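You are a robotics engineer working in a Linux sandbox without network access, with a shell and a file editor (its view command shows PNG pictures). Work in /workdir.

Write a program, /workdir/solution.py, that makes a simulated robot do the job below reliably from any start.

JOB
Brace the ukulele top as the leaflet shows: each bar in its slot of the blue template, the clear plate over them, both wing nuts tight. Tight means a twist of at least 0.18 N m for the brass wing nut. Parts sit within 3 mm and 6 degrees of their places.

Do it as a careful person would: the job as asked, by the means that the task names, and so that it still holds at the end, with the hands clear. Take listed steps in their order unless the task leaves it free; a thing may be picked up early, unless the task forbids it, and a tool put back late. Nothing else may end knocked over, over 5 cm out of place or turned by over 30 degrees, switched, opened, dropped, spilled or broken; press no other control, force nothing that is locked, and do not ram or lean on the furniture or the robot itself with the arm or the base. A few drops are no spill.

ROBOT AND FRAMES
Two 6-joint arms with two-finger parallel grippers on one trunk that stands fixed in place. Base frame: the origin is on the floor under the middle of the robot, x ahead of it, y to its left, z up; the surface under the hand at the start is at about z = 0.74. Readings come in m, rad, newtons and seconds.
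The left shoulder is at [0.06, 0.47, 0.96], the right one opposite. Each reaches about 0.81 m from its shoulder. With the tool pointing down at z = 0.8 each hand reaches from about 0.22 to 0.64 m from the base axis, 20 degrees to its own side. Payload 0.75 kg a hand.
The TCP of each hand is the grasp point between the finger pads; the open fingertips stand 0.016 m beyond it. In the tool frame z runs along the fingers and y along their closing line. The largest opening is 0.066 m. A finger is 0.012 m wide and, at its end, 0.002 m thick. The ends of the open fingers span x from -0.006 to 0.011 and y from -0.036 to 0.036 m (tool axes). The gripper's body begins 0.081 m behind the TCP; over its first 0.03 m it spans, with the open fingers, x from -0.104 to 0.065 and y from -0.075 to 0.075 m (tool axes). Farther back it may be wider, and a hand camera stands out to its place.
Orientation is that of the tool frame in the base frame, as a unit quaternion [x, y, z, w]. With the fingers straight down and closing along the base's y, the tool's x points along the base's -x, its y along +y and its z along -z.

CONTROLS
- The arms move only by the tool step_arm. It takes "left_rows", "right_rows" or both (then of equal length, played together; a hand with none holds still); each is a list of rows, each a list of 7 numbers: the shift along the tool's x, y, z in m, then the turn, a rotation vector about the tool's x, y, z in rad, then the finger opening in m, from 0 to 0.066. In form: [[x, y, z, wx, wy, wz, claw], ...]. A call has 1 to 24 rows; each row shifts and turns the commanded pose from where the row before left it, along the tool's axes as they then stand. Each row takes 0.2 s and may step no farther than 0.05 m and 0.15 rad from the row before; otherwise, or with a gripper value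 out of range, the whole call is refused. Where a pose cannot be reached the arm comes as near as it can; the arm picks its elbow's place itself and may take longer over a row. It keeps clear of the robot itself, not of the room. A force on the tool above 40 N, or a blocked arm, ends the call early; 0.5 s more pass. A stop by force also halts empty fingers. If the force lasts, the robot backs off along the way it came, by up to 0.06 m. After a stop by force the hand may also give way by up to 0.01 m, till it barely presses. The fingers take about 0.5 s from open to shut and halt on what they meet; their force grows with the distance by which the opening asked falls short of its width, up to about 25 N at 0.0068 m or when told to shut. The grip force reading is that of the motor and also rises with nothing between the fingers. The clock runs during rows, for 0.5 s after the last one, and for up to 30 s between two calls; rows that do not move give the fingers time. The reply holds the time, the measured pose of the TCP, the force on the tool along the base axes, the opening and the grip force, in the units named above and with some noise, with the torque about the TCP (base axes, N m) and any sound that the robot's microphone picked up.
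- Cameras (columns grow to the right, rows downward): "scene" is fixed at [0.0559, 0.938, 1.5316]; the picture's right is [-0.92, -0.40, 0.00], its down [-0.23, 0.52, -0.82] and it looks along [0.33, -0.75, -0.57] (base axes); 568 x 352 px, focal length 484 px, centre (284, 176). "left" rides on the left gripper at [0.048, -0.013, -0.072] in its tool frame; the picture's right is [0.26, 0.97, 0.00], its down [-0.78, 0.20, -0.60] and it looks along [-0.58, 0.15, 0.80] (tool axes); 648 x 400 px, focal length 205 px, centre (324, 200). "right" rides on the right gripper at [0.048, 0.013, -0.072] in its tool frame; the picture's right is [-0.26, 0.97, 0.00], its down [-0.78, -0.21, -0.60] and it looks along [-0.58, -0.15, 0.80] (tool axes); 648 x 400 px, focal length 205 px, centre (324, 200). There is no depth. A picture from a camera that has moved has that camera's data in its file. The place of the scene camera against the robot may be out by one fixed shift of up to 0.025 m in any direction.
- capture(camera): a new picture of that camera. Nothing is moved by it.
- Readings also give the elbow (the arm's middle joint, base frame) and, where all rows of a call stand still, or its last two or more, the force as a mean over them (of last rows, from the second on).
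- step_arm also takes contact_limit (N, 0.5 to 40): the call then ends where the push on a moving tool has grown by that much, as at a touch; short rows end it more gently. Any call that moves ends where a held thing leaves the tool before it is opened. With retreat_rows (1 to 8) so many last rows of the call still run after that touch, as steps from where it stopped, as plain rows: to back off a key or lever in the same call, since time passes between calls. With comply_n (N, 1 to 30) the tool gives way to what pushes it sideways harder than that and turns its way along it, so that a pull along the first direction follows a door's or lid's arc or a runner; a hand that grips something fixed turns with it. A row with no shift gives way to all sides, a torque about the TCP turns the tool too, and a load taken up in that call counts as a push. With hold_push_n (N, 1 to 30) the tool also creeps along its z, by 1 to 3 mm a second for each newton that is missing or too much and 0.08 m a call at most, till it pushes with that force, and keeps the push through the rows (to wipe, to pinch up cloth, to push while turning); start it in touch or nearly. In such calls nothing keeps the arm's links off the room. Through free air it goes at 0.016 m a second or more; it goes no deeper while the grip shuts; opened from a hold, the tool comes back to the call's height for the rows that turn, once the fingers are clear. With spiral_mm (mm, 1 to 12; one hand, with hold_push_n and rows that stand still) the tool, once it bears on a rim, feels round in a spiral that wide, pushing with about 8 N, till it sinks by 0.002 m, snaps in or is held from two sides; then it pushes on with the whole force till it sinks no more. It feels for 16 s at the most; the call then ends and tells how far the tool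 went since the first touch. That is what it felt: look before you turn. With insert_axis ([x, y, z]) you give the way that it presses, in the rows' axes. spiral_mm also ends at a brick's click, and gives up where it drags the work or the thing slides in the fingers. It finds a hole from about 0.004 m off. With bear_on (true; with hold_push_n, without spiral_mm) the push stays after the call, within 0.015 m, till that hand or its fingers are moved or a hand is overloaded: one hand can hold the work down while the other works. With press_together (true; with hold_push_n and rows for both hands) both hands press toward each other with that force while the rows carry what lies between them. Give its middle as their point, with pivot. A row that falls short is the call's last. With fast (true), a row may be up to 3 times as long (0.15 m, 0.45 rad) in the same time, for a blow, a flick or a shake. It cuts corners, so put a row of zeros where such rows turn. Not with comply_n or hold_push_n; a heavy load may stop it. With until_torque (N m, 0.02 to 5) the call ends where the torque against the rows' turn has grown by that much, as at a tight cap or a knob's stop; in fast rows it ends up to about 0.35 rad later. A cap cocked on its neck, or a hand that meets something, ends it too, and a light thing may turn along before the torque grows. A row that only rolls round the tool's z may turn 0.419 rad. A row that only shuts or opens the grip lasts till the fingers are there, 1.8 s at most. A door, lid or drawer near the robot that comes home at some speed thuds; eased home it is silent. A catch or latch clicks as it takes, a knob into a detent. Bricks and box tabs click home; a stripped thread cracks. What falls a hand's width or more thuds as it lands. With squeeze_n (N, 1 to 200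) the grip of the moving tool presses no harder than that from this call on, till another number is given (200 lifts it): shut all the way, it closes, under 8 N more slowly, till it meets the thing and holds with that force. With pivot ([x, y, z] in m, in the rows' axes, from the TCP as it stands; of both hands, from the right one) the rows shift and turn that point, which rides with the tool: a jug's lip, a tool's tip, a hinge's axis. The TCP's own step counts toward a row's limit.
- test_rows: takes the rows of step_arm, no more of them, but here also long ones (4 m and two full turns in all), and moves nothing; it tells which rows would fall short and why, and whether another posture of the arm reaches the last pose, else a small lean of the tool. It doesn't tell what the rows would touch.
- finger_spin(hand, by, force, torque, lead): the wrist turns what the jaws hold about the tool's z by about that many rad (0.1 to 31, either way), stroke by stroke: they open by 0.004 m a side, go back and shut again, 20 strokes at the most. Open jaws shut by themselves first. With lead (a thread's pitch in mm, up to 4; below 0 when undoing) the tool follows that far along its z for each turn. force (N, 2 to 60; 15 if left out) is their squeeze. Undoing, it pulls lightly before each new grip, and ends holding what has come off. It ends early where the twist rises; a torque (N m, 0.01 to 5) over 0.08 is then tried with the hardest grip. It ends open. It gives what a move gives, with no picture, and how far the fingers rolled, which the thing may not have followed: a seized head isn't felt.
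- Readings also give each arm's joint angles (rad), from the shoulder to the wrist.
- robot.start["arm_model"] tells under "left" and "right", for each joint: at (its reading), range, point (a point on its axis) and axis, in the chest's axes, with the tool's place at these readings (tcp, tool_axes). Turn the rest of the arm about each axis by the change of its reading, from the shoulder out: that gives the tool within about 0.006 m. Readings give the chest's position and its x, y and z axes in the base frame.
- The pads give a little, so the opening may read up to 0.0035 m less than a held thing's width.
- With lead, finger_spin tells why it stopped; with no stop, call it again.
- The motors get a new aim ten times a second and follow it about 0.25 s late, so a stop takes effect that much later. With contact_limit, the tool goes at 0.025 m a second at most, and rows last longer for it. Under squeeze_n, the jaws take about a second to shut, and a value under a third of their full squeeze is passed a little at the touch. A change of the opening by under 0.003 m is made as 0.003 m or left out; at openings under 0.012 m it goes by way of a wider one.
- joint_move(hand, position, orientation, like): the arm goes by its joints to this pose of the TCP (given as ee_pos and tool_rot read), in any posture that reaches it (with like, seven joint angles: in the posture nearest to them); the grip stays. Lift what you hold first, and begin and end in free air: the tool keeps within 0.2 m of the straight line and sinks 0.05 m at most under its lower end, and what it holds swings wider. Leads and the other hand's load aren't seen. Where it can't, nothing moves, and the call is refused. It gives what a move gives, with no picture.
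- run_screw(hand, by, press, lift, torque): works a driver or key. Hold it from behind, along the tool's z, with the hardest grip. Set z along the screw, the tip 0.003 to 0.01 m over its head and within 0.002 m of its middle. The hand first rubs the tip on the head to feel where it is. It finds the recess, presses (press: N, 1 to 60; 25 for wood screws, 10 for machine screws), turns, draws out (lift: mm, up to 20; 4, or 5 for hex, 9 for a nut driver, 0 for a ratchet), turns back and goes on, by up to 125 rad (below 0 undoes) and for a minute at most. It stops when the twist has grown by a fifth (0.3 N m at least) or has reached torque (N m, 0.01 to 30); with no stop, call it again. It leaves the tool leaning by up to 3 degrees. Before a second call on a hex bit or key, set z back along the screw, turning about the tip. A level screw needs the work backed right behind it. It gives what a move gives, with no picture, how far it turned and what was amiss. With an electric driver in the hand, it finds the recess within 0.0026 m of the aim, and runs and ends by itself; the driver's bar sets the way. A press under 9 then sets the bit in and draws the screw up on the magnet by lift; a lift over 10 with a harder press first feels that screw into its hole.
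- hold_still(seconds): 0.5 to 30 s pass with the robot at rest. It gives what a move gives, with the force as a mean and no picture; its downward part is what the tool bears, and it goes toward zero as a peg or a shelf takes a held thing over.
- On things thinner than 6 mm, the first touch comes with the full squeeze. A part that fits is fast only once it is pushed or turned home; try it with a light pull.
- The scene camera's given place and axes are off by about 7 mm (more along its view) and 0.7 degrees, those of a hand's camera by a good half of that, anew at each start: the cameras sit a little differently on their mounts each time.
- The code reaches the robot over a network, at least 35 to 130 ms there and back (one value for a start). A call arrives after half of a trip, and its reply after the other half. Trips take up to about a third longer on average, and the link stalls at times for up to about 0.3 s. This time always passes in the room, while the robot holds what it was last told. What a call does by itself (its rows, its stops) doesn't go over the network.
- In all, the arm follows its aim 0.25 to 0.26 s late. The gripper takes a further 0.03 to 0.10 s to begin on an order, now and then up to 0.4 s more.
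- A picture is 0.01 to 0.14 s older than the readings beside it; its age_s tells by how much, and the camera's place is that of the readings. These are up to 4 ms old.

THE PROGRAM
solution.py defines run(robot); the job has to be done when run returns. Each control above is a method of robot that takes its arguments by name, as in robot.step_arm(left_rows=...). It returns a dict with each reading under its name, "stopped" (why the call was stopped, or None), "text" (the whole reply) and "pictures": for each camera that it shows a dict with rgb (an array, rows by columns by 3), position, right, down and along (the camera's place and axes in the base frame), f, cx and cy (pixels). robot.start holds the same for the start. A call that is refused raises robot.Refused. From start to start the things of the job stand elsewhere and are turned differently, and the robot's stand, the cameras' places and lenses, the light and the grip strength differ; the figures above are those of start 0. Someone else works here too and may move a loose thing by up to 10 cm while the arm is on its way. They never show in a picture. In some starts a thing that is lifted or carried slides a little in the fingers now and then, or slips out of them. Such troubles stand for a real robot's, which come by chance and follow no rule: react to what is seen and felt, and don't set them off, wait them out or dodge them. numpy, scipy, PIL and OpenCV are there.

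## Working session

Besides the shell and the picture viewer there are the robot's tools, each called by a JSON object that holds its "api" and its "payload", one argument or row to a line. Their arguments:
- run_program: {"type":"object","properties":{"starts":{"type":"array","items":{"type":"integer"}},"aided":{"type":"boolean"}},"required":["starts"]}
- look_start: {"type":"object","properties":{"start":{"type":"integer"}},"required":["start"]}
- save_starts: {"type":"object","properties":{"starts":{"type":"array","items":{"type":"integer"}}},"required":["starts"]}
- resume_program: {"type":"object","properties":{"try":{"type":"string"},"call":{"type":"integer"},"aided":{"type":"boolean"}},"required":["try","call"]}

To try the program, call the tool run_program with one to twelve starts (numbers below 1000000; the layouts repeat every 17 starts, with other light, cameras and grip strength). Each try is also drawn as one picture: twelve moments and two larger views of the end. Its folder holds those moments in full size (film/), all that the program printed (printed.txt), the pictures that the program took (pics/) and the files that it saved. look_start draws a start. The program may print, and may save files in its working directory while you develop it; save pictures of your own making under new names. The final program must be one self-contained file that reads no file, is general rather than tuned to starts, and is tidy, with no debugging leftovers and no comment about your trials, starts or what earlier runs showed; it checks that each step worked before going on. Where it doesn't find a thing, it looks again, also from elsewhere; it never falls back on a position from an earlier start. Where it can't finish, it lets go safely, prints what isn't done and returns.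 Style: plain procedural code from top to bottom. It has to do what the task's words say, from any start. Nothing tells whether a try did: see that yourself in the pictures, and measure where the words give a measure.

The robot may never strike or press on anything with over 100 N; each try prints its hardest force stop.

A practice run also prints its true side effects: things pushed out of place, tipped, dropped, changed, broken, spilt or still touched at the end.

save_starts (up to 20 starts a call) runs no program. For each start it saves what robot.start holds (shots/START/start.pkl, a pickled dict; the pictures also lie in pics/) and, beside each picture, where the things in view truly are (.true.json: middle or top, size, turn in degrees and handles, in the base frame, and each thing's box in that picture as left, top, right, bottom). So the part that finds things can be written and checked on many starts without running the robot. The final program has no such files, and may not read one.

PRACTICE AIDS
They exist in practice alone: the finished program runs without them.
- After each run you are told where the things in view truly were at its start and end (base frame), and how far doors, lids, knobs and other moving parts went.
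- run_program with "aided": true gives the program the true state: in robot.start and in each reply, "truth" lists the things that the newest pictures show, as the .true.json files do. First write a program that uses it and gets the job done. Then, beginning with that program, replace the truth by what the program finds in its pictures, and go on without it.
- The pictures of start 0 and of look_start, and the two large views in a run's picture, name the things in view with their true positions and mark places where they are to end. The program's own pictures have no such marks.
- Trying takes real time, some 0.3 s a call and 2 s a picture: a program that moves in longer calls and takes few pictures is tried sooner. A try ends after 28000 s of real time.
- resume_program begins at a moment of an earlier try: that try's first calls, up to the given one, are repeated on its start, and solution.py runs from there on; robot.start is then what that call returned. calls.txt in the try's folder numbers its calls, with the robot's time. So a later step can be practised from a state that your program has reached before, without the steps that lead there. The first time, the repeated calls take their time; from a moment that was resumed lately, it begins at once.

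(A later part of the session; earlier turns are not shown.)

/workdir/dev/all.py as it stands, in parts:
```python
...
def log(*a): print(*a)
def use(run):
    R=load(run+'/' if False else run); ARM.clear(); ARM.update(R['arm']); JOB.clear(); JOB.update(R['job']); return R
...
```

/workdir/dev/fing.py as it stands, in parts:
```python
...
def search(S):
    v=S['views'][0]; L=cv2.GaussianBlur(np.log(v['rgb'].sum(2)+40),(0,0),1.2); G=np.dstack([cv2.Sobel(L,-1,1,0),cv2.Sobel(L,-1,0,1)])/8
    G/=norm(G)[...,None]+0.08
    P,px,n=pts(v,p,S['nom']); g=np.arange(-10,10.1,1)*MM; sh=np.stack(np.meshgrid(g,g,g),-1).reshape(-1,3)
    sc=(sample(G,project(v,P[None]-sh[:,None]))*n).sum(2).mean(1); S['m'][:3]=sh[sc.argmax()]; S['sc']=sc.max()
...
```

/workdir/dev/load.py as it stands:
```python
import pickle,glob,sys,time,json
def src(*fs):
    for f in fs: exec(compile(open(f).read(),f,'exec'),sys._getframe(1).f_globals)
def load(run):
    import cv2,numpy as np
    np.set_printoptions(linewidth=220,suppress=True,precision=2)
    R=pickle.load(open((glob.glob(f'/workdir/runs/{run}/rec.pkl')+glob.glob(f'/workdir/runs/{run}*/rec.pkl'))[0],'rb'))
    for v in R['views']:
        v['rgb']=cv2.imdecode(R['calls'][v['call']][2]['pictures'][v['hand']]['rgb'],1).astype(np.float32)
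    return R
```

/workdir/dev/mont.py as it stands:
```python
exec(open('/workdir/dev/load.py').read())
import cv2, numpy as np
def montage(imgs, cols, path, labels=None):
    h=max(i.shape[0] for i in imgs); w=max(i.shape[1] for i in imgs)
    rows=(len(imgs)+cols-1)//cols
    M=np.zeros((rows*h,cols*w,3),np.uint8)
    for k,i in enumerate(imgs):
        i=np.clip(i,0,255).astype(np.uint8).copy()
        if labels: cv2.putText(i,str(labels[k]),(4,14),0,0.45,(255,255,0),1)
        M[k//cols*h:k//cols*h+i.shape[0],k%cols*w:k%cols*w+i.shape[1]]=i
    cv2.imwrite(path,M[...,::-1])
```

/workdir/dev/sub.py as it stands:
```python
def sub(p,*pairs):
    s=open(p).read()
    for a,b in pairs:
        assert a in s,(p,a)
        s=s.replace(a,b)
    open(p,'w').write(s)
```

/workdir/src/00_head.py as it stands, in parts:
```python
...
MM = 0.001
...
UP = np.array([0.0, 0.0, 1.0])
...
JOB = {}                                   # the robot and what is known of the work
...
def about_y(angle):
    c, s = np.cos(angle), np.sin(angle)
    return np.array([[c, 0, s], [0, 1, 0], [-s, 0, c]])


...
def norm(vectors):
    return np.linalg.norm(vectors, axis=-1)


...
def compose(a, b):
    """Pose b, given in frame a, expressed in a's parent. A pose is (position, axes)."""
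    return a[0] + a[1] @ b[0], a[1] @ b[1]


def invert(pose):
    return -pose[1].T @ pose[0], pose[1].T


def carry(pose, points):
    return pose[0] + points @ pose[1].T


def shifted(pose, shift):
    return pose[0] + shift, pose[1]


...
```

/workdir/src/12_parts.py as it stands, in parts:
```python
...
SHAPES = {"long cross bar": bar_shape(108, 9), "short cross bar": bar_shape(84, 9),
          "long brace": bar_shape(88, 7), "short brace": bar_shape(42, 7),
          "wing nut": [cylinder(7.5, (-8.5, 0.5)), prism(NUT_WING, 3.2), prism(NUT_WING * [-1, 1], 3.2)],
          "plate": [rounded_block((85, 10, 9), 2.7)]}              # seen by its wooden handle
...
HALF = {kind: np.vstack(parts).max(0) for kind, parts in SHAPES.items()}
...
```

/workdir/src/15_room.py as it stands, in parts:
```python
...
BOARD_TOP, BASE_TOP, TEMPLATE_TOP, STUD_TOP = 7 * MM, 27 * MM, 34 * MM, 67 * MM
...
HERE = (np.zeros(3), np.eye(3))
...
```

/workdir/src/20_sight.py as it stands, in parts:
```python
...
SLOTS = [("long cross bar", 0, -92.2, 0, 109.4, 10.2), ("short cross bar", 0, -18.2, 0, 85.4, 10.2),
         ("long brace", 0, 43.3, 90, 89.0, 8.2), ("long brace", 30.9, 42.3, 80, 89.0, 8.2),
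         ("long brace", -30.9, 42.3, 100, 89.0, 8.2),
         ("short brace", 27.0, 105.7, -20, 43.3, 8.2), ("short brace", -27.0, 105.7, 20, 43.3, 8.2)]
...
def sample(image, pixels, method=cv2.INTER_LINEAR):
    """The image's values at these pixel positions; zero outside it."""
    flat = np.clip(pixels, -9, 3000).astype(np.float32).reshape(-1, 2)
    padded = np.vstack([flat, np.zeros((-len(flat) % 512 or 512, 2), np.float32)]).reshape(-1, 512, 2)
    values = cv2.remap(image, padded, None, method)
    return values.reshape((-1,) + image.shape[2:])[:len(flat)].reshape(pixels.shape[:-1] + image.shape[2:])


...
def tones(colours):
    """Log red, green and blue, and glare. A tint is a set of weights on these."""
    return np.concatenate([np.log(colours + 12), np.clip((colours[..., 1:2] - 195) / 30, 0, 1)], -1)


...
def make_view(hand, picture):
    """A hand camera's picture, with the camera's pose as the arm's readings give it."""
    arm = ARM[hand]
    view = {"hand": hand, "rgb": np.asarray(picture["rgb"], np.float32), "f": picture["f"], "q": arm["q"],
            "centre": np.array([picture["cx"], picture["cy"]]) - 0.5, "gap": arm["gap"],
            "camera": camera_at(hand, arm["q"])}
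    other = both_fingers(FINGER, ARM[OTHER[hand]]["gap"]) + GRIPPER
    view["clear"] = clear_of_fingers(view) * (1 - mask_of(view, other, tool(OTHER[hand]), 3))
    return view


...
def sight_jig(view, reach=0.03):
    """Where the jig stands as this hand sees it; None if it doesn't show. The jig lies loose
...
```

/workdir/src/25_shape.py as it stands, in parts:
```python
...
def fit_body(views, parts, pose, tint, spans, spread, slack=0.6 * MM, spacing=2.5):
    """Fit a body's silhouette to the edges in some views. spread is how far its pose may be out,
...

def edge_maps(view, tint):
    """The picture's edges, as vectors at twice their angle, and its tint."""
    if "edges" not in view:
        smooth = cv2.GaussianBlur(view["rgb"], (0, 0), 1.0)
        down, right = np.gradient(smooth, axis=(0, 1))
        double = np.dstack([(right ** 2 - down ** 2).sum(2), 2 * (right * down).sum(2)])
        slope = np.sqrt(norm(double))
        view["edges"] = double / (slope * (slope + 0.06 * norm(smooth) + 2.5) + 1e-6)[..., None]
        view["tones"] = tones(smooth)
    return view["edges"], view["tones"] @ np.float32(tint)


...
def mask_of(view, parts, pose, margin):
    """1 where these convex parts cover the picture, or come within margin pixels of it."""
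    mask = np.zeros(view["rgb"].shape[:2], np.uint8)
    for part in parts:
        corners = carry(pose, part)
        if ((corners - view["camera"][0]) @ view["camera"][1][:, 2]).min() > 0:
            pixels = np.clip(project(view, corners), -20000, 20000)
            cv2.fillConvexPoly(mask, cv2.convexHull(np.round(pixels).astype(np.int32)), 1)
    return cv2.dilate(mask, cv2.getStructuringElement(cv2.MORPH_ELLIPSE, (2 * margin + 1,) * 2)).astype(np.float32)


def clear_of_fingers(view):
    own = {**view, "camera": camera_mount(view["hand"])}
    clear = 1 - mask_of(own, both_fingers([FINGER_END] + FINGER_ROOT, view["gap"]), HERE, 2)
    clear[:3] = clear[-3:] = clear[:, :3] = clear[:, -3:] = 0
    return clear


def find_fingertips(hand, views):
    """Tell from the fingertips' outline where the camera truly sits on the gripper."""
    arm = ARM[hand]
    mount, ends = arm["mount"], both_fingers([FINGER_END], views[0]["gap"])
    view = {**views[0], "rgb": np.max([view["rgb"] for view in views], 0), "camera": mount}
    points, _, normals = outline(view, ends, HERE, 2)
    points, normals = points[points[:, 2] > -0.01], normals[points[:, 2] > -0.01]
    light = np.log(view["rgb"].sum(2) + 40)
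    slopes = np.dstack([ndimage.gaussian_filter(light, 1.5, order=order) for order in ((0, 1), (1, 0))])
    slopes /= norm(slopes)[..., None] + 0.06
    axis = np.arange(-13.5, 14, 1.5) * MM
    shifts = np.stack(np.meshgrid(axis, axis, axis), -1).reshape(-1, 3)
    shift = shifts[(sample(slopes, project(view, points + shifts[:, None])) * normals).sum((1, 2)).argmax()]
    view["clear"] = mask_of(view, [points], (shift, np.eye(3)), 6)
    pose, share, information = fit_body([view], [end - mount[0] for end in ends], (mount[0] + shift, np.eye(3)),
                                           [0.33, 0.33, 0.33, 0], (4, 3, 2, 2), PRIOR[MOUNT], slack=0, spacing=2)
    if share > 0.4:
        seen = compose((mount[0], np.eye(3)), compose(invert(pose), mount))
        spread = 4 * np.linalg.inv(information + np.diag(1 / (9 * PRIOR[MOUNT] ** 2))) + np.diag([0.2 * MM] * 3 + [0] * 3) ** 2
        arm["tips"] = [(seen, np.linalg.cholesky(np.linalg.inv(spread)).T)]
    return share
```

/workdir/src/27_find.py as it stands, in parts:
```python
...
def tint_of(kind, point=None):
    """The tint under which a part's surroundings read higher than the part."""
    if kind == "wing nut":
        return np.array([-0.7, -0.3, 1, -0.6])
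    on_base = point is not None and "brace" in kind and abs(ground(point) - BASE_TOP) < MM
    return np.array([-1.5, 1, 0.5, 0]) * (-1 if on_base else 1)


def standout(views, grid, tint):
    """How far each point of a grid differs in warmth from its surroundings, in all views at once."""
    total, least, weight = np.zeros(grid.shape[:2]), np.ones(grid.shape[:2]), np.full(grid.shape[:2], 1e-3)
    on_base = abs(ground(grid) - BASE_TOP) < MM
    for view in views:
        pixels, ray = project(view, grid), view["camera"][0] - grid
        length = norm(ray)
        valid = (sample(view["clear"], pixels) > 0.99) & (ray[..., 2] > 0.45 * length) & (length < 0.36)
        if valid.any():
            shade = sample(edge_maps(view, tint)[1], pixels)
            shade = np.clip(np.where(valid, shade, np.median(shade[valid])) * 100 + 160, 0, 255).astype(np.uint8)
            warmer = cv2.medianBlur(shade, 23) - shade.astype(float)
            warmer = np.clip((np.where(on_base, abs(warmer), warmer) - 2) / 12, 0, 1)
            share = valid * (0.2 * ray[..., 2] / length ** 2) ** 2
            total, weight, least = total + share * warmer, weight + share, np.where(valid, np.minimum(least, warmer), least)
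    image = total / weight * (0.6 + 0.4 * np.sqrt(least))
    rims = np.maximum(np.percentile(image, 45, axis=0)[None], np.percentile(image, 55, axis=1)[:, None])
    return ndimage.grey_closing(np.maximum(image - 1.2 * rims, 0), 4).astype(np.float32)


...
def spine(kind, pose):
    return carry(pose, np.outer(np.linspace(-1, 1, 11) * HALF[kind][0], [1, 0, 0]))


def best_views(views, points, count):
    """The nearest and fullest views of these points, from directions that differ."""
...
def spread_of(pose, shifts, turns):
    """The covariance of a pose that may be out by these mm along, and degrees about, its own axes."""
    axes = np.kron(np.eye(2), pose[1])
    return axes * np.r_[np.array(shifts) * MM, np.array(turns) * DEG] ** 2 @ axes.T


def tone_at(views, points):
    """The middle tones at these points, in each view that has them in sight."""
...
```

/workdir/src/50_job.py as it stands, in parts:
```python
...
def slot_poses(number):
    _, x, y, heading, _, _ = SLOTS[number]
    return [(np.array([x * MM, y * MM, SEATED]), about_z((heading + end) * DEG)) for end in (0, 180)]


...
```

```bash
cd /workdir && cat src/50_job.py dev/hook.py dev/full.py dev/all.py; cat build.sh
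```

```text
# ---------------------------------------------------------------- the bars

SEATED = 36.4 * MM                          # height of a bar's middle in its slot


def slot_poses(number):
    _, x, y, heading, _, _ = SLOTS[number]
    return [(np.array([x * MM, y * MM, SEATED]), about_z((heading + end) * DEG)) for end in (0, 180)]


def take_aim(thing, target, offset):
    """Hold a part near its target and see how it and the jig truly stand. Returns the target in the world."""
    hand = thing["hand"]
    travel(hand, shifted(compose(compose(JOB["place"], target), thing["grip"]), offset))
    view = look(hand)
    inspect_grip(thing, view)
    jig = sight_jig(view)
    log("aim", jig and show(jig), true_near("bracing jig", np.zeros(3)))
    return compose(jig or JOB["place"], target)


def drop_into_slot(bar, target):
    """Hold a bar just over its slot, loosen the fingers, and shuffle it between them till it drops in."""
    hand, width = bar["hand"], 2 * HALF[bar["kind"]][1]
    slot = take_aim(bar, target, 0.016 * target[1][:, 1] + 0.022 * UP)
    grip, forward_ = bar["grip"], np.sign(bar["grip"][1][0, 0])

    def at(along, across, height):
        return compose(compose(slot, (np.array([forward_ * along, across, height]) * MM, np.eye(3))), grip)

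    settle(hand, at(-1.5, 0, 9), 0.008 * UP)
    follow(hand, [joints_for(hand, at(-1.5, 0, height)) for height in (7.5, 6)])
    log("  above", difference(tool(hand), at(0, 0, 0))[:3] @ slot[1] * [forward_, 1, 1] * 1000, show(grip))
    bar.update(hand=None, pose=compose(JOB["place"], target))
    set_fingers(hand, width + 0.7 * MM)
    zigzag = zip(np.linspace(-1.5, 3, 20), 3 * np.sin(np.arange(1, 21) * np.pi / 5))
    follow(hand, [joints_for(hand, at(*step)) for step in [(-1.5, 0, 4), (-1.5, 0, 3)] + [(x, y, 2.5) for x, y in zigzag]])
    withdraw(hand, width + 8 * MM)


def is_seated(views, number):
    """True if the views show a bar's upper half where it stands when the bar is in this slot."""
    kind = SLOTS[number][0]
    slot, crest = compose(JOB["place"], slot_poses(number)[0]), [np.maximum(SHAPES[kind][0], [-1, -1, TEMPLATE_TOP - SEATED])]
    views = best_views(views, spine(kind, slot), 4)
    if len(views) < 2:
        return False
    shifts = (level_shifts(6 * MM, 1 * MM)[:, None] + np.outer([0, 2 * MM, 4 * MM], UP)).reshape(-1, 3)
    _, start = search_body(views, crest, [slot], tint_of(kind), shifts)[0]
    fits = [fit_body(views, crest, pose, tint_of(kind), (4, 3, 2, 2), spread_of(slot, (3, 3, 3), (3, 4, 3)), slack=0.3 * MM) for pose in (slot, start)]
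    pose, share, _ = max(fits, key=lambda fit: fit[1])
    off = abs(spine(kind, compose(invert(slot), pose)) - spine(kind, HERE)).max(0)
    warmth = tone_at(views, spine(kind, shifted(slot, 5 * MM * UP))[3:8]) @ [1, 0, -1, 0]
    log("seated?", number, share, off * 1000, warmth, true_near(kind, slot[0]), show(slot))
    return share > 0.5 and np.all(off < np.array([2.5, 1.8, 2.3]) * MM) and np.nanmin(np.r_[warmth, 1]) > 0.2


def jig_views(hand, pose, distance=0.14, swing=0.0):
    """Views of a spot on the jig from two sides, tied to the jig's own edges."""
    views = look_from_both_sides(hand, compose(JOB["place"], pose), distance, swing)
    for view in views:
        sight_jig(view)
    return views


def seat_bar(number):
    kind, slot = SLOTS[number][0], slot_poses(number)[0]
    bar, target = bring(kind, slot_poses(number))
    hand = bar["hand"]
    drop_into_slot(bar, target)
    JOB["filled"].append(number)
    try:
        views = jig_views(hand, slot)
        seated = is_seated(views, number) or is_seated(views + jig_views(hand, slot, 0.13, 0.8), number)
    finally:
        JOB["filled"].remove(number)
    if not seated:
        raise Setback(f"the {kind} did not drop into its slot")
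    bar.update(done=True, pose=compose(JOB["place"], target), slot=number)
    JOB["filled"].append(number)
    mark("bar seated")


def check_bars():
    """Look at all the bars once more before they are covered, and put right any that has been shifted."""
    views = []
    for y in (0.08, -0.05):
        spot = np.array([0, y, SEATED]), about_z(np.pi / 2 * (y > 0))
        views += jig_views(nearer_hand(spot[0]), spot, 0.17)
    for number in range(len(SLOTS)):
        slot = slot_poses(number)[0]
        if number in JOB["filled"] and not is_seated(views, number) and not is_seated(jig_views(nearer_hand(slot[0]), slot), number):
            next(bar for bar in JOB["things"] if bar["done"] and bar["slot"] == number).update(done=False)
            JOB["filled"].remove(number)
        if number not in JOB["filled"]:
            seat_bar(number)
    mark("bars checked")


# ---------------------------------------------------------------- the plate and the nuts

PLATE_ON_BARS, NUT_LANDED, NUT_HOME = 59.9 * MM, 65 * MM, 59.5 * MM


def lower_onto_studs(thing, pose, depth):
    """Lower the hand to depth under a pose at which the part is level with the studs' tops.
    False if it comes to bear on them."""
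    hand = thing["hand"]
    arm = ARM[hand]
    settle(hand, shifted(pose, 5 * MM * UP), 0.008 * UP, 0.8 * MM)
    free = []
    for height in np.r_[np.arange(3.5, -5, -1.2) * MM, np.arange(-7 * MM, -depth - MM, -2 * MM)]:
        glide(hand, shifted(pose, height * UP), 0.7 * MM)
        miss = tool(hand)[0] - pose[0] - height * UP
        bearing_ = arm["force"][2] / 4 + miss[2] / (3 * MM)
        log("  down", height * 1000, miss * 1000, arm["force"], bearing_)
        if len(free) < 2:
            free.append(bearing_)
        elif bearing_ - np.mean(free) > 1.7:
            return False
    return True


def tips_in_jaws(plate):
    """True if the plate has turned in the jaws, as it does when one end is held up by a stud."""
    view = look(plate["hand"])
    own, pose = [{**view, "camera": camera_mount(view["hand"])}], invert(plate["grip"])
    pivot = TIP - 7 * MM * UP
    tipped = [compose((pivot, about_y(angle * DEG)), shifted(pose, -pivot)) for angle in np.arange(-7, 7.1, 0.5)]
    _, best = search_body(own, SHAPES["plate"], tipped, tint_of("plate"), np.zeros((1, 3)))[0]
    log("  tipped", difference(best, pose)[4] / DEG, true_near("plate", pose_of(plate)[0]))
    plate["grip"] = invert(best)
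    return abs(difference(best, pose)[4]) > 1.4 * DEG


def thread_on(thing, target, depth):
    """Put the plate or a nut over its studs, aiming a little differently after each miss."""
    hand, plate = thing["hand"], thing["kind"] == "plate"
    for miss in range(8 if plate else 4):
        aim = take_aim(thing, target, 0.016 * UP)
        reach = min(miss, 1) * (0.6 + 0.15 * miss) * MM
        angle = 2.4 * (miss + 4 * thing["tries"])
        aim = nudged(aim, np.array([reach * np.cos(angle), reach * np.sin(angle), 0, 0, 0, plate * 2 * reach * np.sin(1.7 * angle)]))
        pose = compose(aim, thing["grip"])
        mark("aimed")
        if lower_onto_studs(thing, pose, depth) and not (plate and tips_in_jaws(thing)):
            return aim
        glide(hand, shifted(pose, 0.012 * UP), 3 * MM)
    thing["regrip"] = not plate
    raise Setback(f"the {thing['kind']} does not go over the stud")


def lay_plate():
    targets = [((STUD_TOP + 17 * MM) * UP, about_z(angle * DEG)) for angle in (90, -90)]
    plate, target = bring("plate", targets)
    hand, seat = plate["hand"], (PLATE_ON_BARS * UP, target[1])
    aim = thread_on(plate, target, 9 * MM)
    glide(hand, shifted(compose(aim, plate["grip"]), seat[0] - target[0]), 3 * MM)
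    plate.update(hand=None, pose=compose(JOB["place"], seat))
    withdraw(hand, 32 * MM)
    views = jig_views(hand, seat, 0.2)
    seat = compose(JOB["place"], seat)
    tilted = [nudged(seat, np.r_[0, 0, abs(angle) * 0.146, angle, 0, 0]) for angle in np.arange(-5, 5.1, 2.5) * DEG]
    pose, share = examine(views, "plate", tilted + [shifted(seat, 0.024 * UP)])
    off = abs(spine("plate", pose) - spine("plate", seat)).max(0)
    log("plate laid", share, off * 1000, show(pose), true_near("plate", pose[0]))
    if share < 0.5 or off.max() > 3.5 * MM:
        plate["pose"] = pose
        raise Setback("the plate does not lie flat on the bars")
    plate.update(done=True, pose=seat)
    mark("plate laid")


def start_nut(y):
    """Put a wing nut on the stud at this y."""
    targets = [(np.array([0, y, STUD_TOP + HALF["wing nut"][2]]), about_z(angle * DEG)) for angle in range(0, 360, 45)]
    nut, target = bring("wing nut", targets)
    hand = nut["hand"]
    thread_on(nut, target, 9 * MM)
    nut.update(pose=compose(JOB["place"], (np.array([0, y, NUT_LANDED]), target[1])), hand=None, done=True, stud=y)
    withdraw(hand, 27 * MM)
    return nut


def see_nut(hand, nut):
    """Look at a nut on its stud, and note its height and heading."""
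    stud = np.array([0, nut["stud"], nut["pose"][0][2]]), np.eye(3)
    views = jig_views(hand, stud, 0.13, np.pi / 4)
    stud = compose(JOB["place"], stud)
    poses = [(np.r_[stud[0][:2], z * MM], about_z(angle * DEG)) for angle in range(0, 180, 12) for z in (61, 67, 73)]
    pose, share = examine(views, "wing nut", poses, 1.5 * MM)
    log("nut seen", share, show(pose), true_near("wing nut", pose[0]))
    if share < 0.4 or norm(pose[0][:2] - stud[0][:2]) > 3 * MM:
        forget(nut)
        raise Setback("the wing nut is not on its stud")
    nut["pose"] = np.r_[stud[0][:2], pose[0][2]], about_z(heading_of(pose))


def roll(hand, angle, pace, **options):
    """Turn the wrist alone, clockwise for a positive angle."""
    count = int(abs(angle) / pace) + 1
    return follow(hand, [ARM[hand]["goal"] + np.eye(6)[5] * angle * (i + 1) / count for i in range(count)], **options)


def screw_down(hand, nut):
    """Turn a nut by half turns till it bears on the plate, and then on till it is tight."""
    arm, pose = ARM[hand], nut["pose"]
    holds = [compose(pose, grip) for price, grip, _, _ in grips("wing nut", UP) if price < 1e-6]
    hold = min(holds, key=lambda hold: abs(joints_for(hand, hold)[5] + 0.6))
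    travel(hand, shifted(hold, 0.035 * UP), 27 * MM)
    found, share = refine("wing nut", pose, look(hand), 0.5 * MM)
    if share > 0.45:
        hold = shifted(hold, (found[0] - pose[0]) * [1, 1, 0])
    settle(hand, shifted(hold, 0.018 * UP))
    close_in(hand, hold)
    for stroke in range(30):
        set_fingers(hand, 0, rest=0)
        if not 11 * MM < arm["gap"] < 17 * MM:
            withdraw(hand, 44 * MM)
            raise Setback("the fingers missed the wing nut's hub")
        sweep = 1.3 - arm["goal"][5]
        free = roll(hand, sweep, 0.2, until_torque=0.15)
        log("  stroke", stroke, free, arm["gap"] * 1000, (tool(hand)[0] - hold[0]) * 1000, arm["torque"])
        if not free:
            break
        set_fingers(hand, 44 * MM, rest=0)
        roll(hand, -np.pi, 0.4)
        lowest = hold[0][2] - pose[0][2] + NUT_HOME
        hold = np.r_[hold[0][:2], max(hold[0][2] - MM * sweep / (2 * np.pi), lowest)], about_z(np.pi - sweep) @ hold[1]
        pose = shifted(pose, -MM * sweep / (2 * np.pi) * UP)
        if norm(hold[0] - tool(hand)[0]) > 1.5 * MM:
            settle(hand, hold, 0.008 * UP, tries=2)
    mark("nut bears")
    twist = 0.0
    while not free and twist < 0.45 and arm["goal"][5] < JOINT_HIGH[5] - 0.1:
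        roll(hand, 0.08 if twist < 0.25 else 0.02, 0.021)
        twist = arm["torque"][2]
        log("  twist", twist, arm["q"][5], arm["gap"] * 1000)
    withdraw(hand, 44 * MM)
    if twist < 0.45:
        raise Setback("the wing nut is not tight yet")


def fasten_nut(y):
    hand = "left" if y > 0 else "right"
    nut = next((thing for thing in JOB["things"] if thing.get("stud") == y), None) or start_nut(y)
    see_nut(hand, nut)
    mark("nut started")
    screw_down(hand, nut)
    see_nut(hand, nut)
    if nut["pose"][0][2] > NUT_HOME + 3 * MM:
        raise Setback("the wing nut has not come down on the plate")
    mark("nut tight")


# ---------------------------------------------------------------- the job

def recover():
    """After a setback: note what has slipped from the fingers, and get the hands clear of the work."""
    for hand in HANDS:
        load = load_of(hand)
        if load:
            set_fingers(hand, 0)
        if load and ARM[hand]["gap"] < 3 * MM:
            forget(load)
            load = None
        if tool(hand)[0][2] < 0.1:
            withdraw(hand, 0 if load else ARM[hand]["gap"] + 8 * MM * (ARM[hand]["opening"] < ARM[hand]["gap"]))


def let_go():
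    """Put down whatever is held, and take both hands away."""
    for hand in HANDS:
        load = load_of(hand)
        if load:
            put_down(load, choose_spot(load, []) or load["pose"])
    for hand in HANDS:
        park(hand)


def persist(name, step, *arguments, tries=10):
    """Try a step till it works. False if it never does."""
    for attempt in range(tries):
        try:
            if attempt:
                recover()
            step(*arguments)
            return True
        except (Setback, JOB["robot"].Refused) as trouble:
            print(f"{name}: {trouble}")
            log("SETBACK", name, trouble)
    return False


def run(robot):
    begin(robot)
    steps = [("finding the jig and the parts", get_ready)]
    steps += [(f"{slot[0]} in slot {number + 1}", seat_bar, number) for number, slot in enumerate(SLOTS)]
    steps += [("check of the bars", check_bars), ("clear plate", lay_plate)]
    steps += [("right wing nut", fasten_nut, -STUD_Y), ("left wing nut", fasten_nut, STUD_Y)]
    while steps and persist(*steps[0]):
        steps.pop(0)
    clear = persist("taking the hands away", let_go, tries=3)
    undone = [step[0] for step in steps] + ["taking the hands away"] * (not clear)
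    print("Not done: " + "; ".join(undone) if undone else "Done: the top is braced and both wing nuts are tight.")


# ---- dev hooks
import pickle, time, traceback, base64, zlib
DEV = {"views": [], "calls": [], "log": open("log.txt", "w"), "truth": None, "clock": 0, "seen": {}, "marks": {}, "base": 0}
np.set_printoptions(linewidth=200, suppress=True, precision=2)
def log(*a):
    print(f"[{DEV['base'] + len(DEV['calls'])} {DEV['clock']:.0f}s]", *[round(float(x), 3) if isinstance(x, float) else x for x in a], file=DEV["log"], flush=True)
def mark(name=""):
    n = DEV["base"] + len(DEV["calls"])
    DEV["marks"][n] = pickle.dumps((n, ARM, {k: v for k, v in JOB.items() if k != "robot"}, DEV.get("origin"), DEV["seen"]))
    log("MARK", name)
def resumed(robot):
    if not STATE: return False
    n, a, j, DEV["origin"], DEV["seen"] = pickle.loads(zlib.decompress(base64.b64decode(STATE)))
    ARM.update(a); JOB.update(j); JOB["robot"] = robot; DEV["base"] = n
    return True
def truths(t):
    for x in t or []:
        if "size" in x and x["name"] == "bracing jig" and DEV.get("origin") is None: DEV["origin"] = np.array([*x["centre"][:2], 0.74])
    return [x for x in t or [] if "size" in x]
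def true_near(kind, p):
    name = {"wing nut": "brass wing nut", "plate": "clear clamping plate"}.get(kind, kind)
    c = [(np.array(x["centre"]) - DEV["origin"], x["yaw"], x["tilt"]) for x in DEV["truth"] or [] if x["name"] == name]
    if not c: return None
    c = min(c, key=lambda x: norm(x[0] - p))
    return f"({c[0][0]*1000:.0f},{c[0][1]*1000:.0f},{c[0][2]*1000:.0f} y{c[1]:.0f} T{c[2]})"
def show(pose):
    a = pose[1]
    return f"({pose[0][0]*1000:.1f},{pose[0][1]*1000:.1f},{pose[0][2]*1000:.1f} y{np.degrees(np.arctan2(a[1,0],a[0,0])):.1f} p{np.degrees(np.arcsin(a[2,0])):.1f} r{np.degrees(np.arctan2(a[2,1],a[2,2])):.1f})"
class Rec:
    def __init__(s, r): s.r = r; s.start = r.start; s.Refused = r.Refused; DEV["truth"] = truths(r.start.get("truth"))
    def __getattr__(s, n):
        def f(**k):
            try: o = getattr(s.r, n)(**k)
            except s.Refused as e:
                log("REFUSED", n, e); raise
            if o.get("truth") is not None: DEV["truth"] = truths(o["truth"])
            DEV["clock"] = o.get("clock", DEV["clock"])
            d = dict(o)
            if d.get("pictures"): d["pictures"] = {c: {**p, "rgb": cv2.imencode(".png", p["rgb"])[1]} for c, p in d["pictures"].items()}
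            DEV["calls"].append((n, k, d))
            if o.get("stopped"): log("STOPPED", n, o["stopped"])
            extra = [l for l in o.get("text", "").split("\n") if not l.startswith(("clock", "left_", "right_", "chest", "left joints", "right joints"))]
            if extra and n != "capture": log("TEXT", n, " | ".join(extra)[:500])
            return o
        return f
_look = look
def look(hand):
    v = _look(hand)
    DEV["views"].append({**{a: b for a, b in v.items() if a in ("hand", "f", "q", "centre", "gap", "camera")}, "call": len(DEV["calls"]) - 1, "n": DEV["base"] + len(DEV["calls"]), "tag": DEV.get("tag"),
                         "tools": {h: tool(h) for h in HANDS}, "gaps": {h: ARM[h]["gap"] for h in HANDS}, "mount": camera_mount(hand), "truth": DEV["truth"],
                         "things": [dict(t) for t in JOB["things"]], "place": JOB["place"], "filled": list(JOB["filled"])})
    return v
_run = run
def run(robot):
    t = time.time()
    try: _run(Rec(robot))
    except Exception:
        log(traceback.format_exc()); print(traceback.format_exc()[-400:])
    mark("end")
    log("real time", time.time() - t, "cpu", time.process_time())
    pickle.dump({"start": robot.start, "calls": DEV["calls"], "views": DEV["views"], "arm": ARM, "job": {k: v for k, v in JOB.items() if k != "robot"}, "marks": DEV["marks"], "origin": DEV.get("origin")}, open("rec.pkl", "wb"))


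def run(robot):
    begin(robot)
    steps = [("ready", get_ready)]
    steps += [(f"slot {number}", seat_bar, number) for number, slot in enumerate(SLOTS)]
    steps += [("check", check_bars), ("plate", lay_plate)]
    steps += [("right nut", fasten_nut, -STUD_Y), ("left nut", fasten_nut, STUD_Y)]
    for step in steps:
        log("STEP", step[0])
        if not persist(*step, tries=4):
            print("FAILED", step[0])
            recover(); let_go()
            if step[0] == "ready": return
    persist("away", let_go, tries=2)
import os
os.environ['OMP_NUM_THREADS']='1'; os.environ['OPENBLAS_NUM_THREADS']='1'
exec(open('/workdir/dev/mont.py').read())
src(*sorted(glob.glob('/workdir/src/[0-8]*.py')))
def log(*a): print(*a)
def use(run):
    R=load(run+'/' if False else run); ARM.clear(); ARM.update(R['arm']); JOB.clear(); JOB.update(R['job']); return R
def surv(s):
    V,a,j,T=pickle.load(open(f'/workdir/dev/s{s}.pkl','rb')); ARM.clear(); ARM.update(a); JOB.clear(); JOB.update(j)
    for v in V: v['rgb']=v['rgb'].astype(np.float32); v['clear']=clear_of_fingers(v)
    return V,T
def draw(v,parts,pose,k=4,r=None,pts=None,col=(0,255,0)):
    P,px,n=outline(v,parts,pose,2); c=px.mean(0); r=r or int(np.abs(px-c).max()+12)
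    M=np.array([[k,0,k*(r-c[0])],[0,k,k*(r-c[1])]]); im=cv2.warpAffine(v['rgb'],M,(2*r*k,2*r*k),flags=cv2.INTER_CUBIC)
    for p in px: cv2.circle(im,tuple(np.round(M@[*p,1]).astype(int)),1,col,-1)
    for p in (pts if pts is not None else []): cv2.circle(im,tuple(np.round(M@[*p,1]).astype(int)),1,(255,0,255),-1)
    return im
#!/bin/sh
# usage: [FROM=run:call] build.sh main.py  (dev build with hooks)
cd /workdir && cat src/[0-8]*.py "$@" dev/hook.py > solution.py
python3 - >> solution.py <<'P'
import os,pickle,base64,zlib
f=os.environ.get('FROM'); s=''
if f:
    r,n=f.split(':'); s=base64.b64encode(zlib.compress(pickle.load(open(f'/workdir/runs/{r}/rec.pkl','rb'))['marks'][int(n)])).decode()
print(f'STATE = "{s}"')
P
python3 -m py_compile solution.py && wc -l solution.py
```

```bash
cd /workdir && cat dev/mont.py dev/sub.py; cat dev/t20.py; ls -la runs/017_*/rec.pkl; ls dev/t2*.py; df -h /workdir | tail -1
```

```text
exec(open('/workdir/dev/load.py').read())
import cv2, numpy as np
def montage(imgs, cols, path, labels=None):
    h=max(i.shape[0] for i in imgs); w=max(i.shape[1] for i in imgs)
    rows=(len(imgs)+cols-1)//cols
    M=np.zeros((rows*h,cols*w,3),np.uint8)
    for k,i in enumerate(imgs):
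        i=np.clip(i,0,255).astype(np.uint8).copy()
        if labels: cv2.putText(i,str(labels[k]),(4,14),0,0.45,(255,255,0),1)
        M[k//cols*h:k//cols*h+i.shape[0],k%cols*w:k%cols*w+i.shape[1]]=i
    cv2.imwrite(path,M[...,::-1])
def sub(p,*pairs):
    s=open(p).read()
    for a,b in pairs:
        assert a in s,(p,a)
        s=s.replace(a,b)
    open(p,'w').write(s)
import re,sys,glob
import numpy as np
SL=[(0,-92.2,0),(0,-18.2,0),(0,43.3,90),(30.9,42.3,80),(-30.9,42.3,100),(27,105.7,-20),(-27,105.7,20)]
for d in sorted(glob.glob(f'runs/{sys.argv[1]}_start*/log.txt')):
    L=open(d).read().split('\n')
    for i,l in enumerate(L):
        if ' above ' in l:
            g=next(x for x in L[i::-1] if ' grip ' in x)
            s=next((x for x in L[i:] if 'seated?' in x),None)
            if not s: continue
            ab=re.search(r'above \[(.*?)\] \((.*?),(.*?),(.*?) y(.*?) p(.*?) r',l)
            yaw=float(re.findall(r' y(-?[\d.]+) p',g)[0])
            fw=np.sign(np.cos(np.radians(float(ab[5]))))
            m=re.search(r'seated\? (\d).*\((-?\d+),(-?\d+),(-?\d+) y(-?\d+) T(\d+)\) \((.*?),(.*?),',s)
            n=int(m[1]); ax=np.array([np.cos(np.radians(yaw)),np.sin(np.radians(yaw))])*fw
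            off=np.array([float(m[2])-float(m[7]),float(m[3])-float(m[8])])
            print(d[5:16],l.split()[0],n,'above',ab[1],'grip',ab[2],ab[4],'p',ab[6],'dir %.0f'%np.degrees(np.arctan2(ax[1],ax[0])),'| along %.1f'%(off@ax),'T',m[6],'<<<<' if int(m[6])>1 else '')
-rw-r--r-- 1 agent agent 150779237 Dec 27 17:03 runs/017_start36/rec.pkl
-rw-r--r-- 1 agent agent  51894704 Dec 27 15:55 runs/017_start37/rec.pkl
-rw-r--r-- 1 agent agent  75757980 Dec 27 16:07 runs/017_start39/rec.pkl
-rw-r--r-- 1 agent agent  47570833 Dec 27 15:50 runs/017_start40/rec.pkl
-rw-r--r-- 1 agent agent 113210246 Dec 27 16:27 runs/017_start41/rec.pkl
-rw-r--r-- 1 agent agent  60957085 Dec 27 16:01 runs/017_start46/rec.pkl
-rw-r--r-- 1 agent agent  60170477 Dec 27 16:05 runs/017_start48/rec.pkl
-rw-r--r-- 1 agent agent 114345198 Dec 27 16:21 runs/017_start50/rec.pkl
dev/t2.py
dev/t20.py
dev/t21.py
dev/t22.py
dev/t23.py
dev/t24.py
dev/t25.py
dev/t26.py
dev/t27.py
dev/t28.py
/dev/vda        252G  4.6G   77G   6% /
```

```bash
cd /workdir && cat dev/load.py; cp -r src src_bak_1740; cat > /tmp/e1.py <<'E'
exec(open('/workdir/dev/sub.py').read())
sub('/workdir/src/20_sight.py',
('values = cv2.remap(image, padded, None, method)','values = cv2.remap(np.asarray(image, np.float32), padded, None, method)'),
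('"rgb": np.asarray(picture["rgb"], np.float32)','"rgb": np.asarray(picture["rgb"], np.uint8)'))
sub('/workdir/src/25_shape.py',
('''def edge_maps(view, tint):
    """The picture's edges, as vectors at twice their angle, and its tint."""
    if "edges" not in view:
        smooth = cv2.GaussianBlur(view["rgb"], (0, 0), 1.0)
        down, right = np.gradient(smooth, axis=(0, 1))
        double = np.dstack([(right ** 2 - down ** 2).sum(2), 2 * (right * down).sum(2)])
        slope = np.sqrt(norm(double))
        view["edges"] = double / (slope * (slope + 0.06 * norm(smooth) + 2.5) + 1e-6)[..., None]
        view["tones"] = tones(smooth)
    return view["edges"], view["tones"] @ np.float32(tint)
''','''def smoothed(view):
    return cv2.GaussianBlur(np.float32(view["rgb"]), (0, 0), 1.0)


def edge_maps(view, tint):
    """The picture's edges, as vectors at twice their angle, and its tint."""
    smooth, ones = smoothed(view), np.ones(3, np.float32)
    down, right = np.gradient(smooth, axis=(0, 1))
    double = (right ** 2 - down ** 2) @ ones, 2 * (right * down) @ ones
    slope = np.sqrt(np.hypot(*double))
    gain = 1 / (slope * (slope + 0.06 * np.sqrt(smooth ** 2 @ ones) + 2.5) + 1e-6)
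    return np.dstack([part * gain for part in double]), tones(smooth) @ np.float32(tint)
'''),
('np.ones((2 * margin + 1,) * 2)','XX') if False else ('(2 * margin + 1,) * 2)).astype(np.float32)','(2 * margin + 1,) * 2))'),
('light = np.log(view["rgb"].sum(2) + 40)','light = np.log(view["rgb"].sum(2) + 40.0)'))
sub('/workdir/src/27_find.py',
('shade = sample(edge_maps(view, tint)[1], pixels)','shade = tones(sample(smoothed(view), pixels)) @ tint'))
E
python3 /tmp/e1.py; grep -n '"rgb"\]' src/*.py; cat dev/t27.py | head -40; cat dev/t28.py | head -40
```

```text
import pickle,glob,sys,time,json
def src(*fs):
    for f in fs: exec(compile(open(f).read(),f,'exec'),sys._getframe(1).f_globals)
def load(run):
    import cv2,numpy as np
    np.set_printoptions(linewidth=220,suppress=True,precision=2)
    R=pickle.load(open((glob.glob(f'/workdir/runs/{run}/rec.pkl')+glob.glob(f'/workdir/runs/{run}*/rec.pkl'))[0],'rb'))
    for v in R['views']:
        v['rgb']=cv2.imdecode(R['calls'][v['call']][2]['pictures'][v['hand']]['rgb'],1).astype(np.float32)
    return R
src/20_sight.py:106:    colours = np.maximum(sample(view["rgb"], spots, cv2.INTER_CUBIC), 0)
src/20_sight.py:166:    colours = sample(view["rgb"], pixels)
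src/20_sight.py:215:    view = {"hand": hand, "rgb": np.asarray(picture["rgb"], np.uint8), "f": picture["f"], "q": arm["q"],
src/25_shape.py:67:    return cv2.GaussianBlur(np.float32(view["rgb"]), (0, 0), 1.0)
src/25_shape.py:105:    mask = np.zeros(view["rgb"].shape[:2], np.uint8)
src/25_shape.py:125:    view = {**views[0], "rgb": np.max([view["rgb"] for view in views], 0), "camera": mount}
src/25_shape.py:128:    light = np.log(view["rgb"].sum(2) + 40.0)
src/27_find.py:116:        found.append(np.median(tones(sample(view["rgb"], pixels[seen])), 0) if seen.any() else np.full(4, np.nan))
exec(open('dev/all.py').read())
R=pickle.load(open(f'/workdir/runs/017_start36/rec.pkl','rb')); ARM.clear(); ARM.update(R['arm']); JOB.clear(); JOB.update(R['job'])
np.set_printoptions(linewidth=220,suppress=True,precision=3)
for i in list(range(767,775))+[j for j,c in enumerate(R['calls']) if 'leant' in c[2].get('text','') and j>775]:
    n,k,o=R['calls'][i]
    if n!='step_arm': continue
    hand='left' if 'left_rows' in k else 'right'
    note(o); q=ARM[hand]['q']; p=forward(hand,q)
    print(i+1,hand,len(k[hand+'_rows']),'q',q,'tcp',p[0],'z',p[1][:,2],'wrist',p[0]-WRIST_TO_TCP*p[1][:,2],'elbow',np.array(o[hand+'_elbow']),'leant' in o['text'])
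import pickle,numpy as np,cv2
exec(open('dev/mont.py').read())
np.set_printoptions(precision=3,suppress=True)
J={2:(0.463,0.085),3:(0.313,0.135),4:(0.413,-0.115),15:(0.413,-0.015),19:(0.463,0.085),44:(0.313,0.135)}
def cam(s): return pickle.load(open(f'shots/{s}/start.pkl','rb'))['pictures']['scene']
def ray(s,u,v):
    p=cam(s)
    d=np.array(p['along'])+np.array(p['right'])*(u-p['cx'])/p['f']+np.array(p['down'])*(v-p['cy'])/p['f']
    return np.array(p['position'])-[*J[s],0.74],d/np.linalg.norm(d)
def onz(s,u,v,z):
    o,d=ray(s,u,v); return o+d*(z-o[2])/d[2]
def proj(s,P):
    p=cam(s); d=np.array(P)+[*J[s],0.74]-p['position']; z=d@p['along']; return np.array([p['cx']+p['f']*(d@p['right'])/z,p['cy']+p['f']*(d@p['down'])/z])
for z in (0.1,0.15,0.2): print(z,[onz(*a,z) for a in ((2,170,268),(3,223,255),(15,204,230),(19,143,331),(44,225,82))])
for s in (2,3,15): print(proj(s,(0.111,0.586,0.111)),proj(s,(0.19,0.34,0.1)))
```

```bash
cd /workdir && sed -i 's/,1).astype(np.float32)$/,1)/' dev/load.py && cat > dev/t30.py <<'E'
# dataset for is_seated
exec(open('dev/all.py').read())
import re
out=[]
for d in sorted(glob.glob(f'runs/{sys.argv[1]}_start*/rec.pkl')):
    run=d.split('/')[1]; R=use(run); L=open(d.replace('rec.pkl','log.txt')).read().split('\n')
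    last=0; done={}
    for l in L:
        m=re.match(r'\[(\d+) ',l)
        if not m: continue
        n=int(m[1])
        if ' above ' in l or 'STEP' in l or 'MARK' in l: last=n
        if 'seated?' in l:
            m=re.search(r'seated\? (\d) ([\d.]+).*\((-?\d+),(-?\d+),(-?\d+) y(-?\d+) T(\d+)\) \((.*?),(.*?),',l)
            if not m: print('??',l); continue
            V=[v for v in R['views'] if last<v['n']<=n]
            for v in V:
                if v['n'] not in done:
                    JOB['place']=v['place']; JOB['filled']=v['filled']; JOB['things']=[]
                    v['clear']=clear_of_fingers(v); sight_jig(v)
                    v['camera']=compose(invert(JOB['place']),v['camera']); done[v['n']]=1
            keep=[{k:v[k] for k in ('hand','f','centre','camera','n','rgb','clear')} for v in V]
            off=np.array([float(m[3])-float(m[8]),float(m[4])-float(m[9]),float(m[5])])
            out.append(dict(run=run,n=n,number=int(m[1]),share=float(m[2]),off=off,T=int(m[7]),views=keep))
    print(run,len(out))
for o in out:
    for v in o['views']:
        if v['rgb'].ndim==3: v['rgb']=cv2.imencode('.png',v['rgb'])[1]; v['clear']=cv2.imencode('.png',v['clear'])[1]
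pickle.dump(out,open(f'dev/seated{sys.argv[1]}.pkl','wb'))
E
time python3 dev/t30.py 017; ls -la dev/seated017.pkl
```

```text
017_start36 52
017_start37 62
017_start39 87
017_start40 114
017_start41 140
017_start46 154
017_start48 168
017_start50 204
-rw-r--r-- 1 agent agent 545536899 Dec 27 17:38 dev/seated017.pkl
real	1m47.558s
user	1m26.527s
sys	0m20.296s
```

```bash
cd /workdir && cat > dev/t31.py <<'E'
exec(open('dev/all.py').read())
D=pickle.load(open('dev/seated017.pkl','rb'))
JOB['place']=HERE
for o in D:
    V=o['views']
    if len(V)>6: V=V[-2:]
    for v in V: v['png']=v['rgb'],v['clear']; v['clear']=cv2.imdecode(v['clear'],0)
    kind=SLOTS[o['number']][0]
    V=best_views(V,spine(kind,slot_poses(o['number'])[0]),4)
    for v in V: v['rgb'],v['clear']=v.pop('png')
    o['views']=V
    print(o['run'][-2:],o['n'],o['number'],len(V),o['share'],o['off'],o['T'],end=' | ') if o['T']>1 or abs(o['off'][:2]).max()>2.5 else 0
pickle.dump(D,open('dev/seated017.pkl','wb'))
E
python3 dev/t31.py; ls -la dev/seated017.pkl
```

```text
36 123 1 2 0.739 [ 1.2  1.3 38. ] 3 | 36 127 1 4 0.704 [ 1.2  1.1 38. ] 3 | 36 466 4 2 0.712 [-0.1 -1.4 38. ] 3 | 36 470 4 4 0.695 [ 0.  -1.3 38. ] 3 | 36 993 3 2 0.543 [-30.    3.1  36. ] 0 | 36 1037 3 2 0.612 [-30.1   2.3  36. ] 0 | 37 209 4 2 0.645 [ 1.1 -0.3 38. ] 3 | 39 222 4 2 0.702 [ 2.6 -1.7 38. ] 3 | 39 226 4 4 0.603 [ 1.8 -2.3 38. ] 3 | 39 252 4 2 0.703 [ 2.3 -1.5 38. ] 3 | 39 256 4 4 0.676 [ 1.6 -2.2 38. ] 3 | 39 283 4 2 0.717 [ 2.5 -0.6 38. ] 3 | 39 287 4 4 0.641 [ 1.7 -1.3 38. ] 3 | 39 318 4 2 0.432 [-0.6  0.6 37. ] 66 | 39 322 4 4 0.518 [-1.4  0.  37. ] 66 | 39 350 5 2 0.516 [ 3.1 -1.4 38. ] 7 | 39 354 5 4 0.696 [ 1.6 -0.3 38. ] 7 | 39 387 5 2 0.517 [ 4.  -2.2 39. ] 7 | 39 391 5 4 0.691 [ 2.2 -0.6 39. ] 7 | 39 422 5 2 0.513 [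 5.2 -1.9 39. ] 7 | 39 527 5 0 0.639 [ 2.4  0.7 39. ] 7 | 40 125 1 2 0.654 [-1.1 -1.1 38. ] 3 | 40 150 2 2 0.663 [ 1.2 -0.5 38. ] 3 | 40 255 1 2 0.851 [-1.5 -0.4 38. ] 3 | 40 260 1 4 0.649 [-1.  -0.6 38. ] 3 | 40 260 2 4 0.759 [ 1.1 -0.1 38. ] 3 | 40 264 2 2 0.689 [ 1.2 -0.4 38. ] 3 | 40 280 1 2 0.751 [-1.2 -0.7 38. ] 3 | 40 280 2 2 0.774 [ 0.9 -0.2 38. ] 3 | 40 285 2 2 0.638 [ 1.2 -0.7 38. ] 3 | 40 301 1 2 0.82 [-1.2 -0.7 38. ] 3 | 40 301 2 2 0.766 [ 0.7 -0.2 38. ] 3 | 40 306 2 2 0.658 [ 1.4 -0.3 38. ] 3 | 40 322 1 2 0.816 [-1.2 -0.8 38. ] 3 | 40 327 1 2 0.648 [-1.1 -0.7 38. ] 3 | 40 327 2 1 0.737 [ 0.8 -0.2 38. ] 3 | 40 331 2 2 0.682 [ 1.4 -0.3 38. ] 3 | 41 202 3 2 0.785 [ 0.1 -2.4 39. ] 3 | 41 206 3 4 0.699 [-0.2 -2.3 39. ] 3 | 41 457 5 2 0.696 [ 2.2 -1.7 39. ] 7 | 41 461 5 4 0.707 [ 1.2 -1.6 39. ] 7 | 41 521 6 2 0.509 [ 0.3  3.1 37. ] 57 | 41 564 4 2 0.663 [-0.8 -0.7 39. ] 3 | 41 568 4 4 0.647 [-1.2 -1.4 39. ] 3 | 41 608 4 2 0.644 [-0.6 -1.2 38. ] 3 | 41 608 6 0 0.549 [ 0.4  2.4 37. ] 52 | 50 233 4 2 0.734 [ 1.  -0.4 38. ] 3 | 50 237 4 4 0.681 [ 0.8 -0.2 38. ] 3 | 50 293 5 2 0.631 [ 2.4  1.3 38. ] 7 | 50 297 5 4 0.603 [ 2.   0.8 38. ] 7 | -rw-r--r-- 1 agent agent 173596077 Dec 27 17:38 dev/seated017.pkl
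```

```bash
cd /workdir && cat > dev/t32.py <<'E'
exec(open('dev/all.py').read())
D=pickle.load(open('dev/seated017.pkl','rb'))
JOB['place']=HERE; JOB['things']=[]
def hyps(views,number):
    kind = SLOTS[number][0]
    slot, corners = compose(JOB["place"], slot_poses(number)[0]), SHAPES[kind][0]
    rise=4.1*MM; res=[]
    for end in (0,1,-1):
        pose=compose(slot,(np.array([1.5*MM*end,0,abs(end)*rise/2]),about_y(-end*rise/(2*HALF[kind][0]))))
        crest=corners+np.outer(np.maximum(TEMPLATE_TOP-carry(pose,corners)[:,2],0),UP)
        p,share,_=fit_body(views,[crest],pose,tint_of(kind),(3,2,2),spread_of(slot,(0.5+abs(end),0.5,0.3),(2,0.3,0.5)),slack=0.3*MM)
        res.append((share,abs(spine(kind, compose(invert(pose), p)) - spine(kind, HERE)).max(0)))
    warmth = tone_at(views, spine(kind, shifted(slot, 5 * MM * UP))[3:8]) @ [1, 0, -1, 0]
    return res,warmth
rows=[]
for o in D:
    V=[{**v,'rgb':cv2.imdecode(v['rgb'],1),'clear':cv2.imdecode(v['clear'],0)} for v in o['views']]
    if len(V)<2: continue
    bad=o['T']>1 or abs(o['off'][:2]).max()>3
    res,w=hyps(V,o['number'])
    rows.append((bad,res[0][0]-max(res[1][0],res[2][0]),res[0][0],max(res[1][0],res[2][0]),res[0][1]*1000,np.nanmin(w),o['run'][-2:],o['n'],o['number'],len(V),o['T']))
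for b in (False,True):
    r=[x for x in rows if x[0]==b]; print('bad' if b else 'good',len(r))
    for x in sorted(r,key=lambda x:x[1]*(-1 if b else 1))[:9]+sorted(r,key=lambda x:x[2]*(-1 if b else 1))[:6]: print('  ',*[round(y,2) if isinstance(y,float) else y for y in x[1:]])
    print(' warmth',np.percentile([x[5] for x in r],[0,5,50]),'off',np.max([x[4] for x in r],0))
E
time python3 dev/t32.py
```

```text
good 140
   -0.14 0.43 0.57 [0.27390431 0.19198844 0.37633653] 0.21 50 527 4 2 0
   -0.01 0.84 0.85 [0.1224768  0.47554386 0.09658483] 0.49 46 289 5 2 0
   0.01 0.84 0.83 [0.20848196 0.26270558 0.86483099] 0.45 48 266 2 3 0
   0.01 0.81 0.8 [0.1016794  0.32579226 0.40614362] 0.22 41 530 2 3 0
   0.02 0.8 0.78 [0.90525404 0.53749028 0.59390793] 0.34 50 582 3 2 0
   0.02 0.73 0.71 [0.42459254 0.29125204 0.15575251] 0.17 36 188 2 4 0
   0.02 0.9 0.88 [0.10633966 0.29111237 0.76465562] 0.48 40 322 0 2 0
   0.03 0.93 0.9 [0.03431257 0.31508437 0.77083884] 0.47 40 301 0 2 0
   0.04 0.81 0.76 [0.66509148 0.14638052 0.13450105] 0.58 46 289 6 2 0
   -0.14 0.43 0.57 [0.27390431 0.19198844 0.37633653] 0.21 50 527 4 2 0
   0.07 0.66 0.59 [0.17237909 0.43964749 0.24860993] 0.21 50 531 4 4 0
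   0.09 0.72 0.64 [0.35466464 0.492592   0.7994744 ] 0.23 50 527 3 4 0
   0.02 0.73 0.71 [0.42459254 0.29125204 0.15575251] 0.17 36 188 2 4 0
   0.05 0.74 0.69 [0.47144703 0.76042676 0.44966996] 0.28 50 182 3 2 0
   0.09 0.75 0.65 [0.32506768 0.37888636 0.22435131] 0.44 39 172 2 2 0
 warmth [0.16052723 0.1639719  0.38814068] off [0.99177005 0.8317617  1.01616746]
bad 47
   0.03 0.56 0.53 [0.57036882 0.71016247 0.32402236] 0.34 36 993 3 2 0
   -0.01 0.42 0.43 [0.06068231 0.55529698 0.62092333] 0.46 39 318 4 2 66
   -0.03 0.61 0.63 [0.51827325 0.63635734 0.42851209] -0.05 36 1037 3 2 0
   -0.03 0.4 0.43 [0.38740307 0.55818183 0.18476755] 0.24 41 521 6 2 57
   -0.04 0.5 0.54 [0.52118213 0.52302846 0.34436375] 0.45 39 322 4 4 66
   -0.04 0.77 0.81 [0.2478132  0.31915276 0.1105909 ] 0.68 40 301 1 2 3
   -0.06 0.68 0.74 [0.02919129 1.01388083 0.37535895] 0.47 40 264 2 2 3
   -0.06 0.67 0.73 [0.05441565 1.01462108 0.42595566] 0.47 40 306 2 2 3
   -0.08 0.76 0.84 [0.28061607 0.41149878 0.18558866] 0.68 40 280 1 2 3
   -0.12 0.79 0.91 [0.43295437 0.51510326 0.32551327] 0.69 40 255 1 2 3
   -0.09 0.78 0.87 [0.24529206 0.35502601 0.24681417] 0.68 40 322 1 2 3
   -0.04 0.77 0.81 [0.2478132  0.31915276 0.1105909 ] 0.68 40 301 1 2 3
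   -0.08 0.76 0.84 [0.28061607 0.41149878 0.18558866] 0.68 40 280 1 2 3
   -0.16 0.73 0.88 [0.32505654 1.40860863 0.55894289] 0.51 40 280 2 2 3
   -0.12 0.69 0.81 [0.76924535 0.21835464 0.36195364] 0.58 40 260 1 4 3
 warmth [-0.04834175  0.21208525  0.41939497] off [0.76924535 1.40860863 1.08376046]
real	0m33.691s
user	0m33.237s
sys	0m0.433s
```

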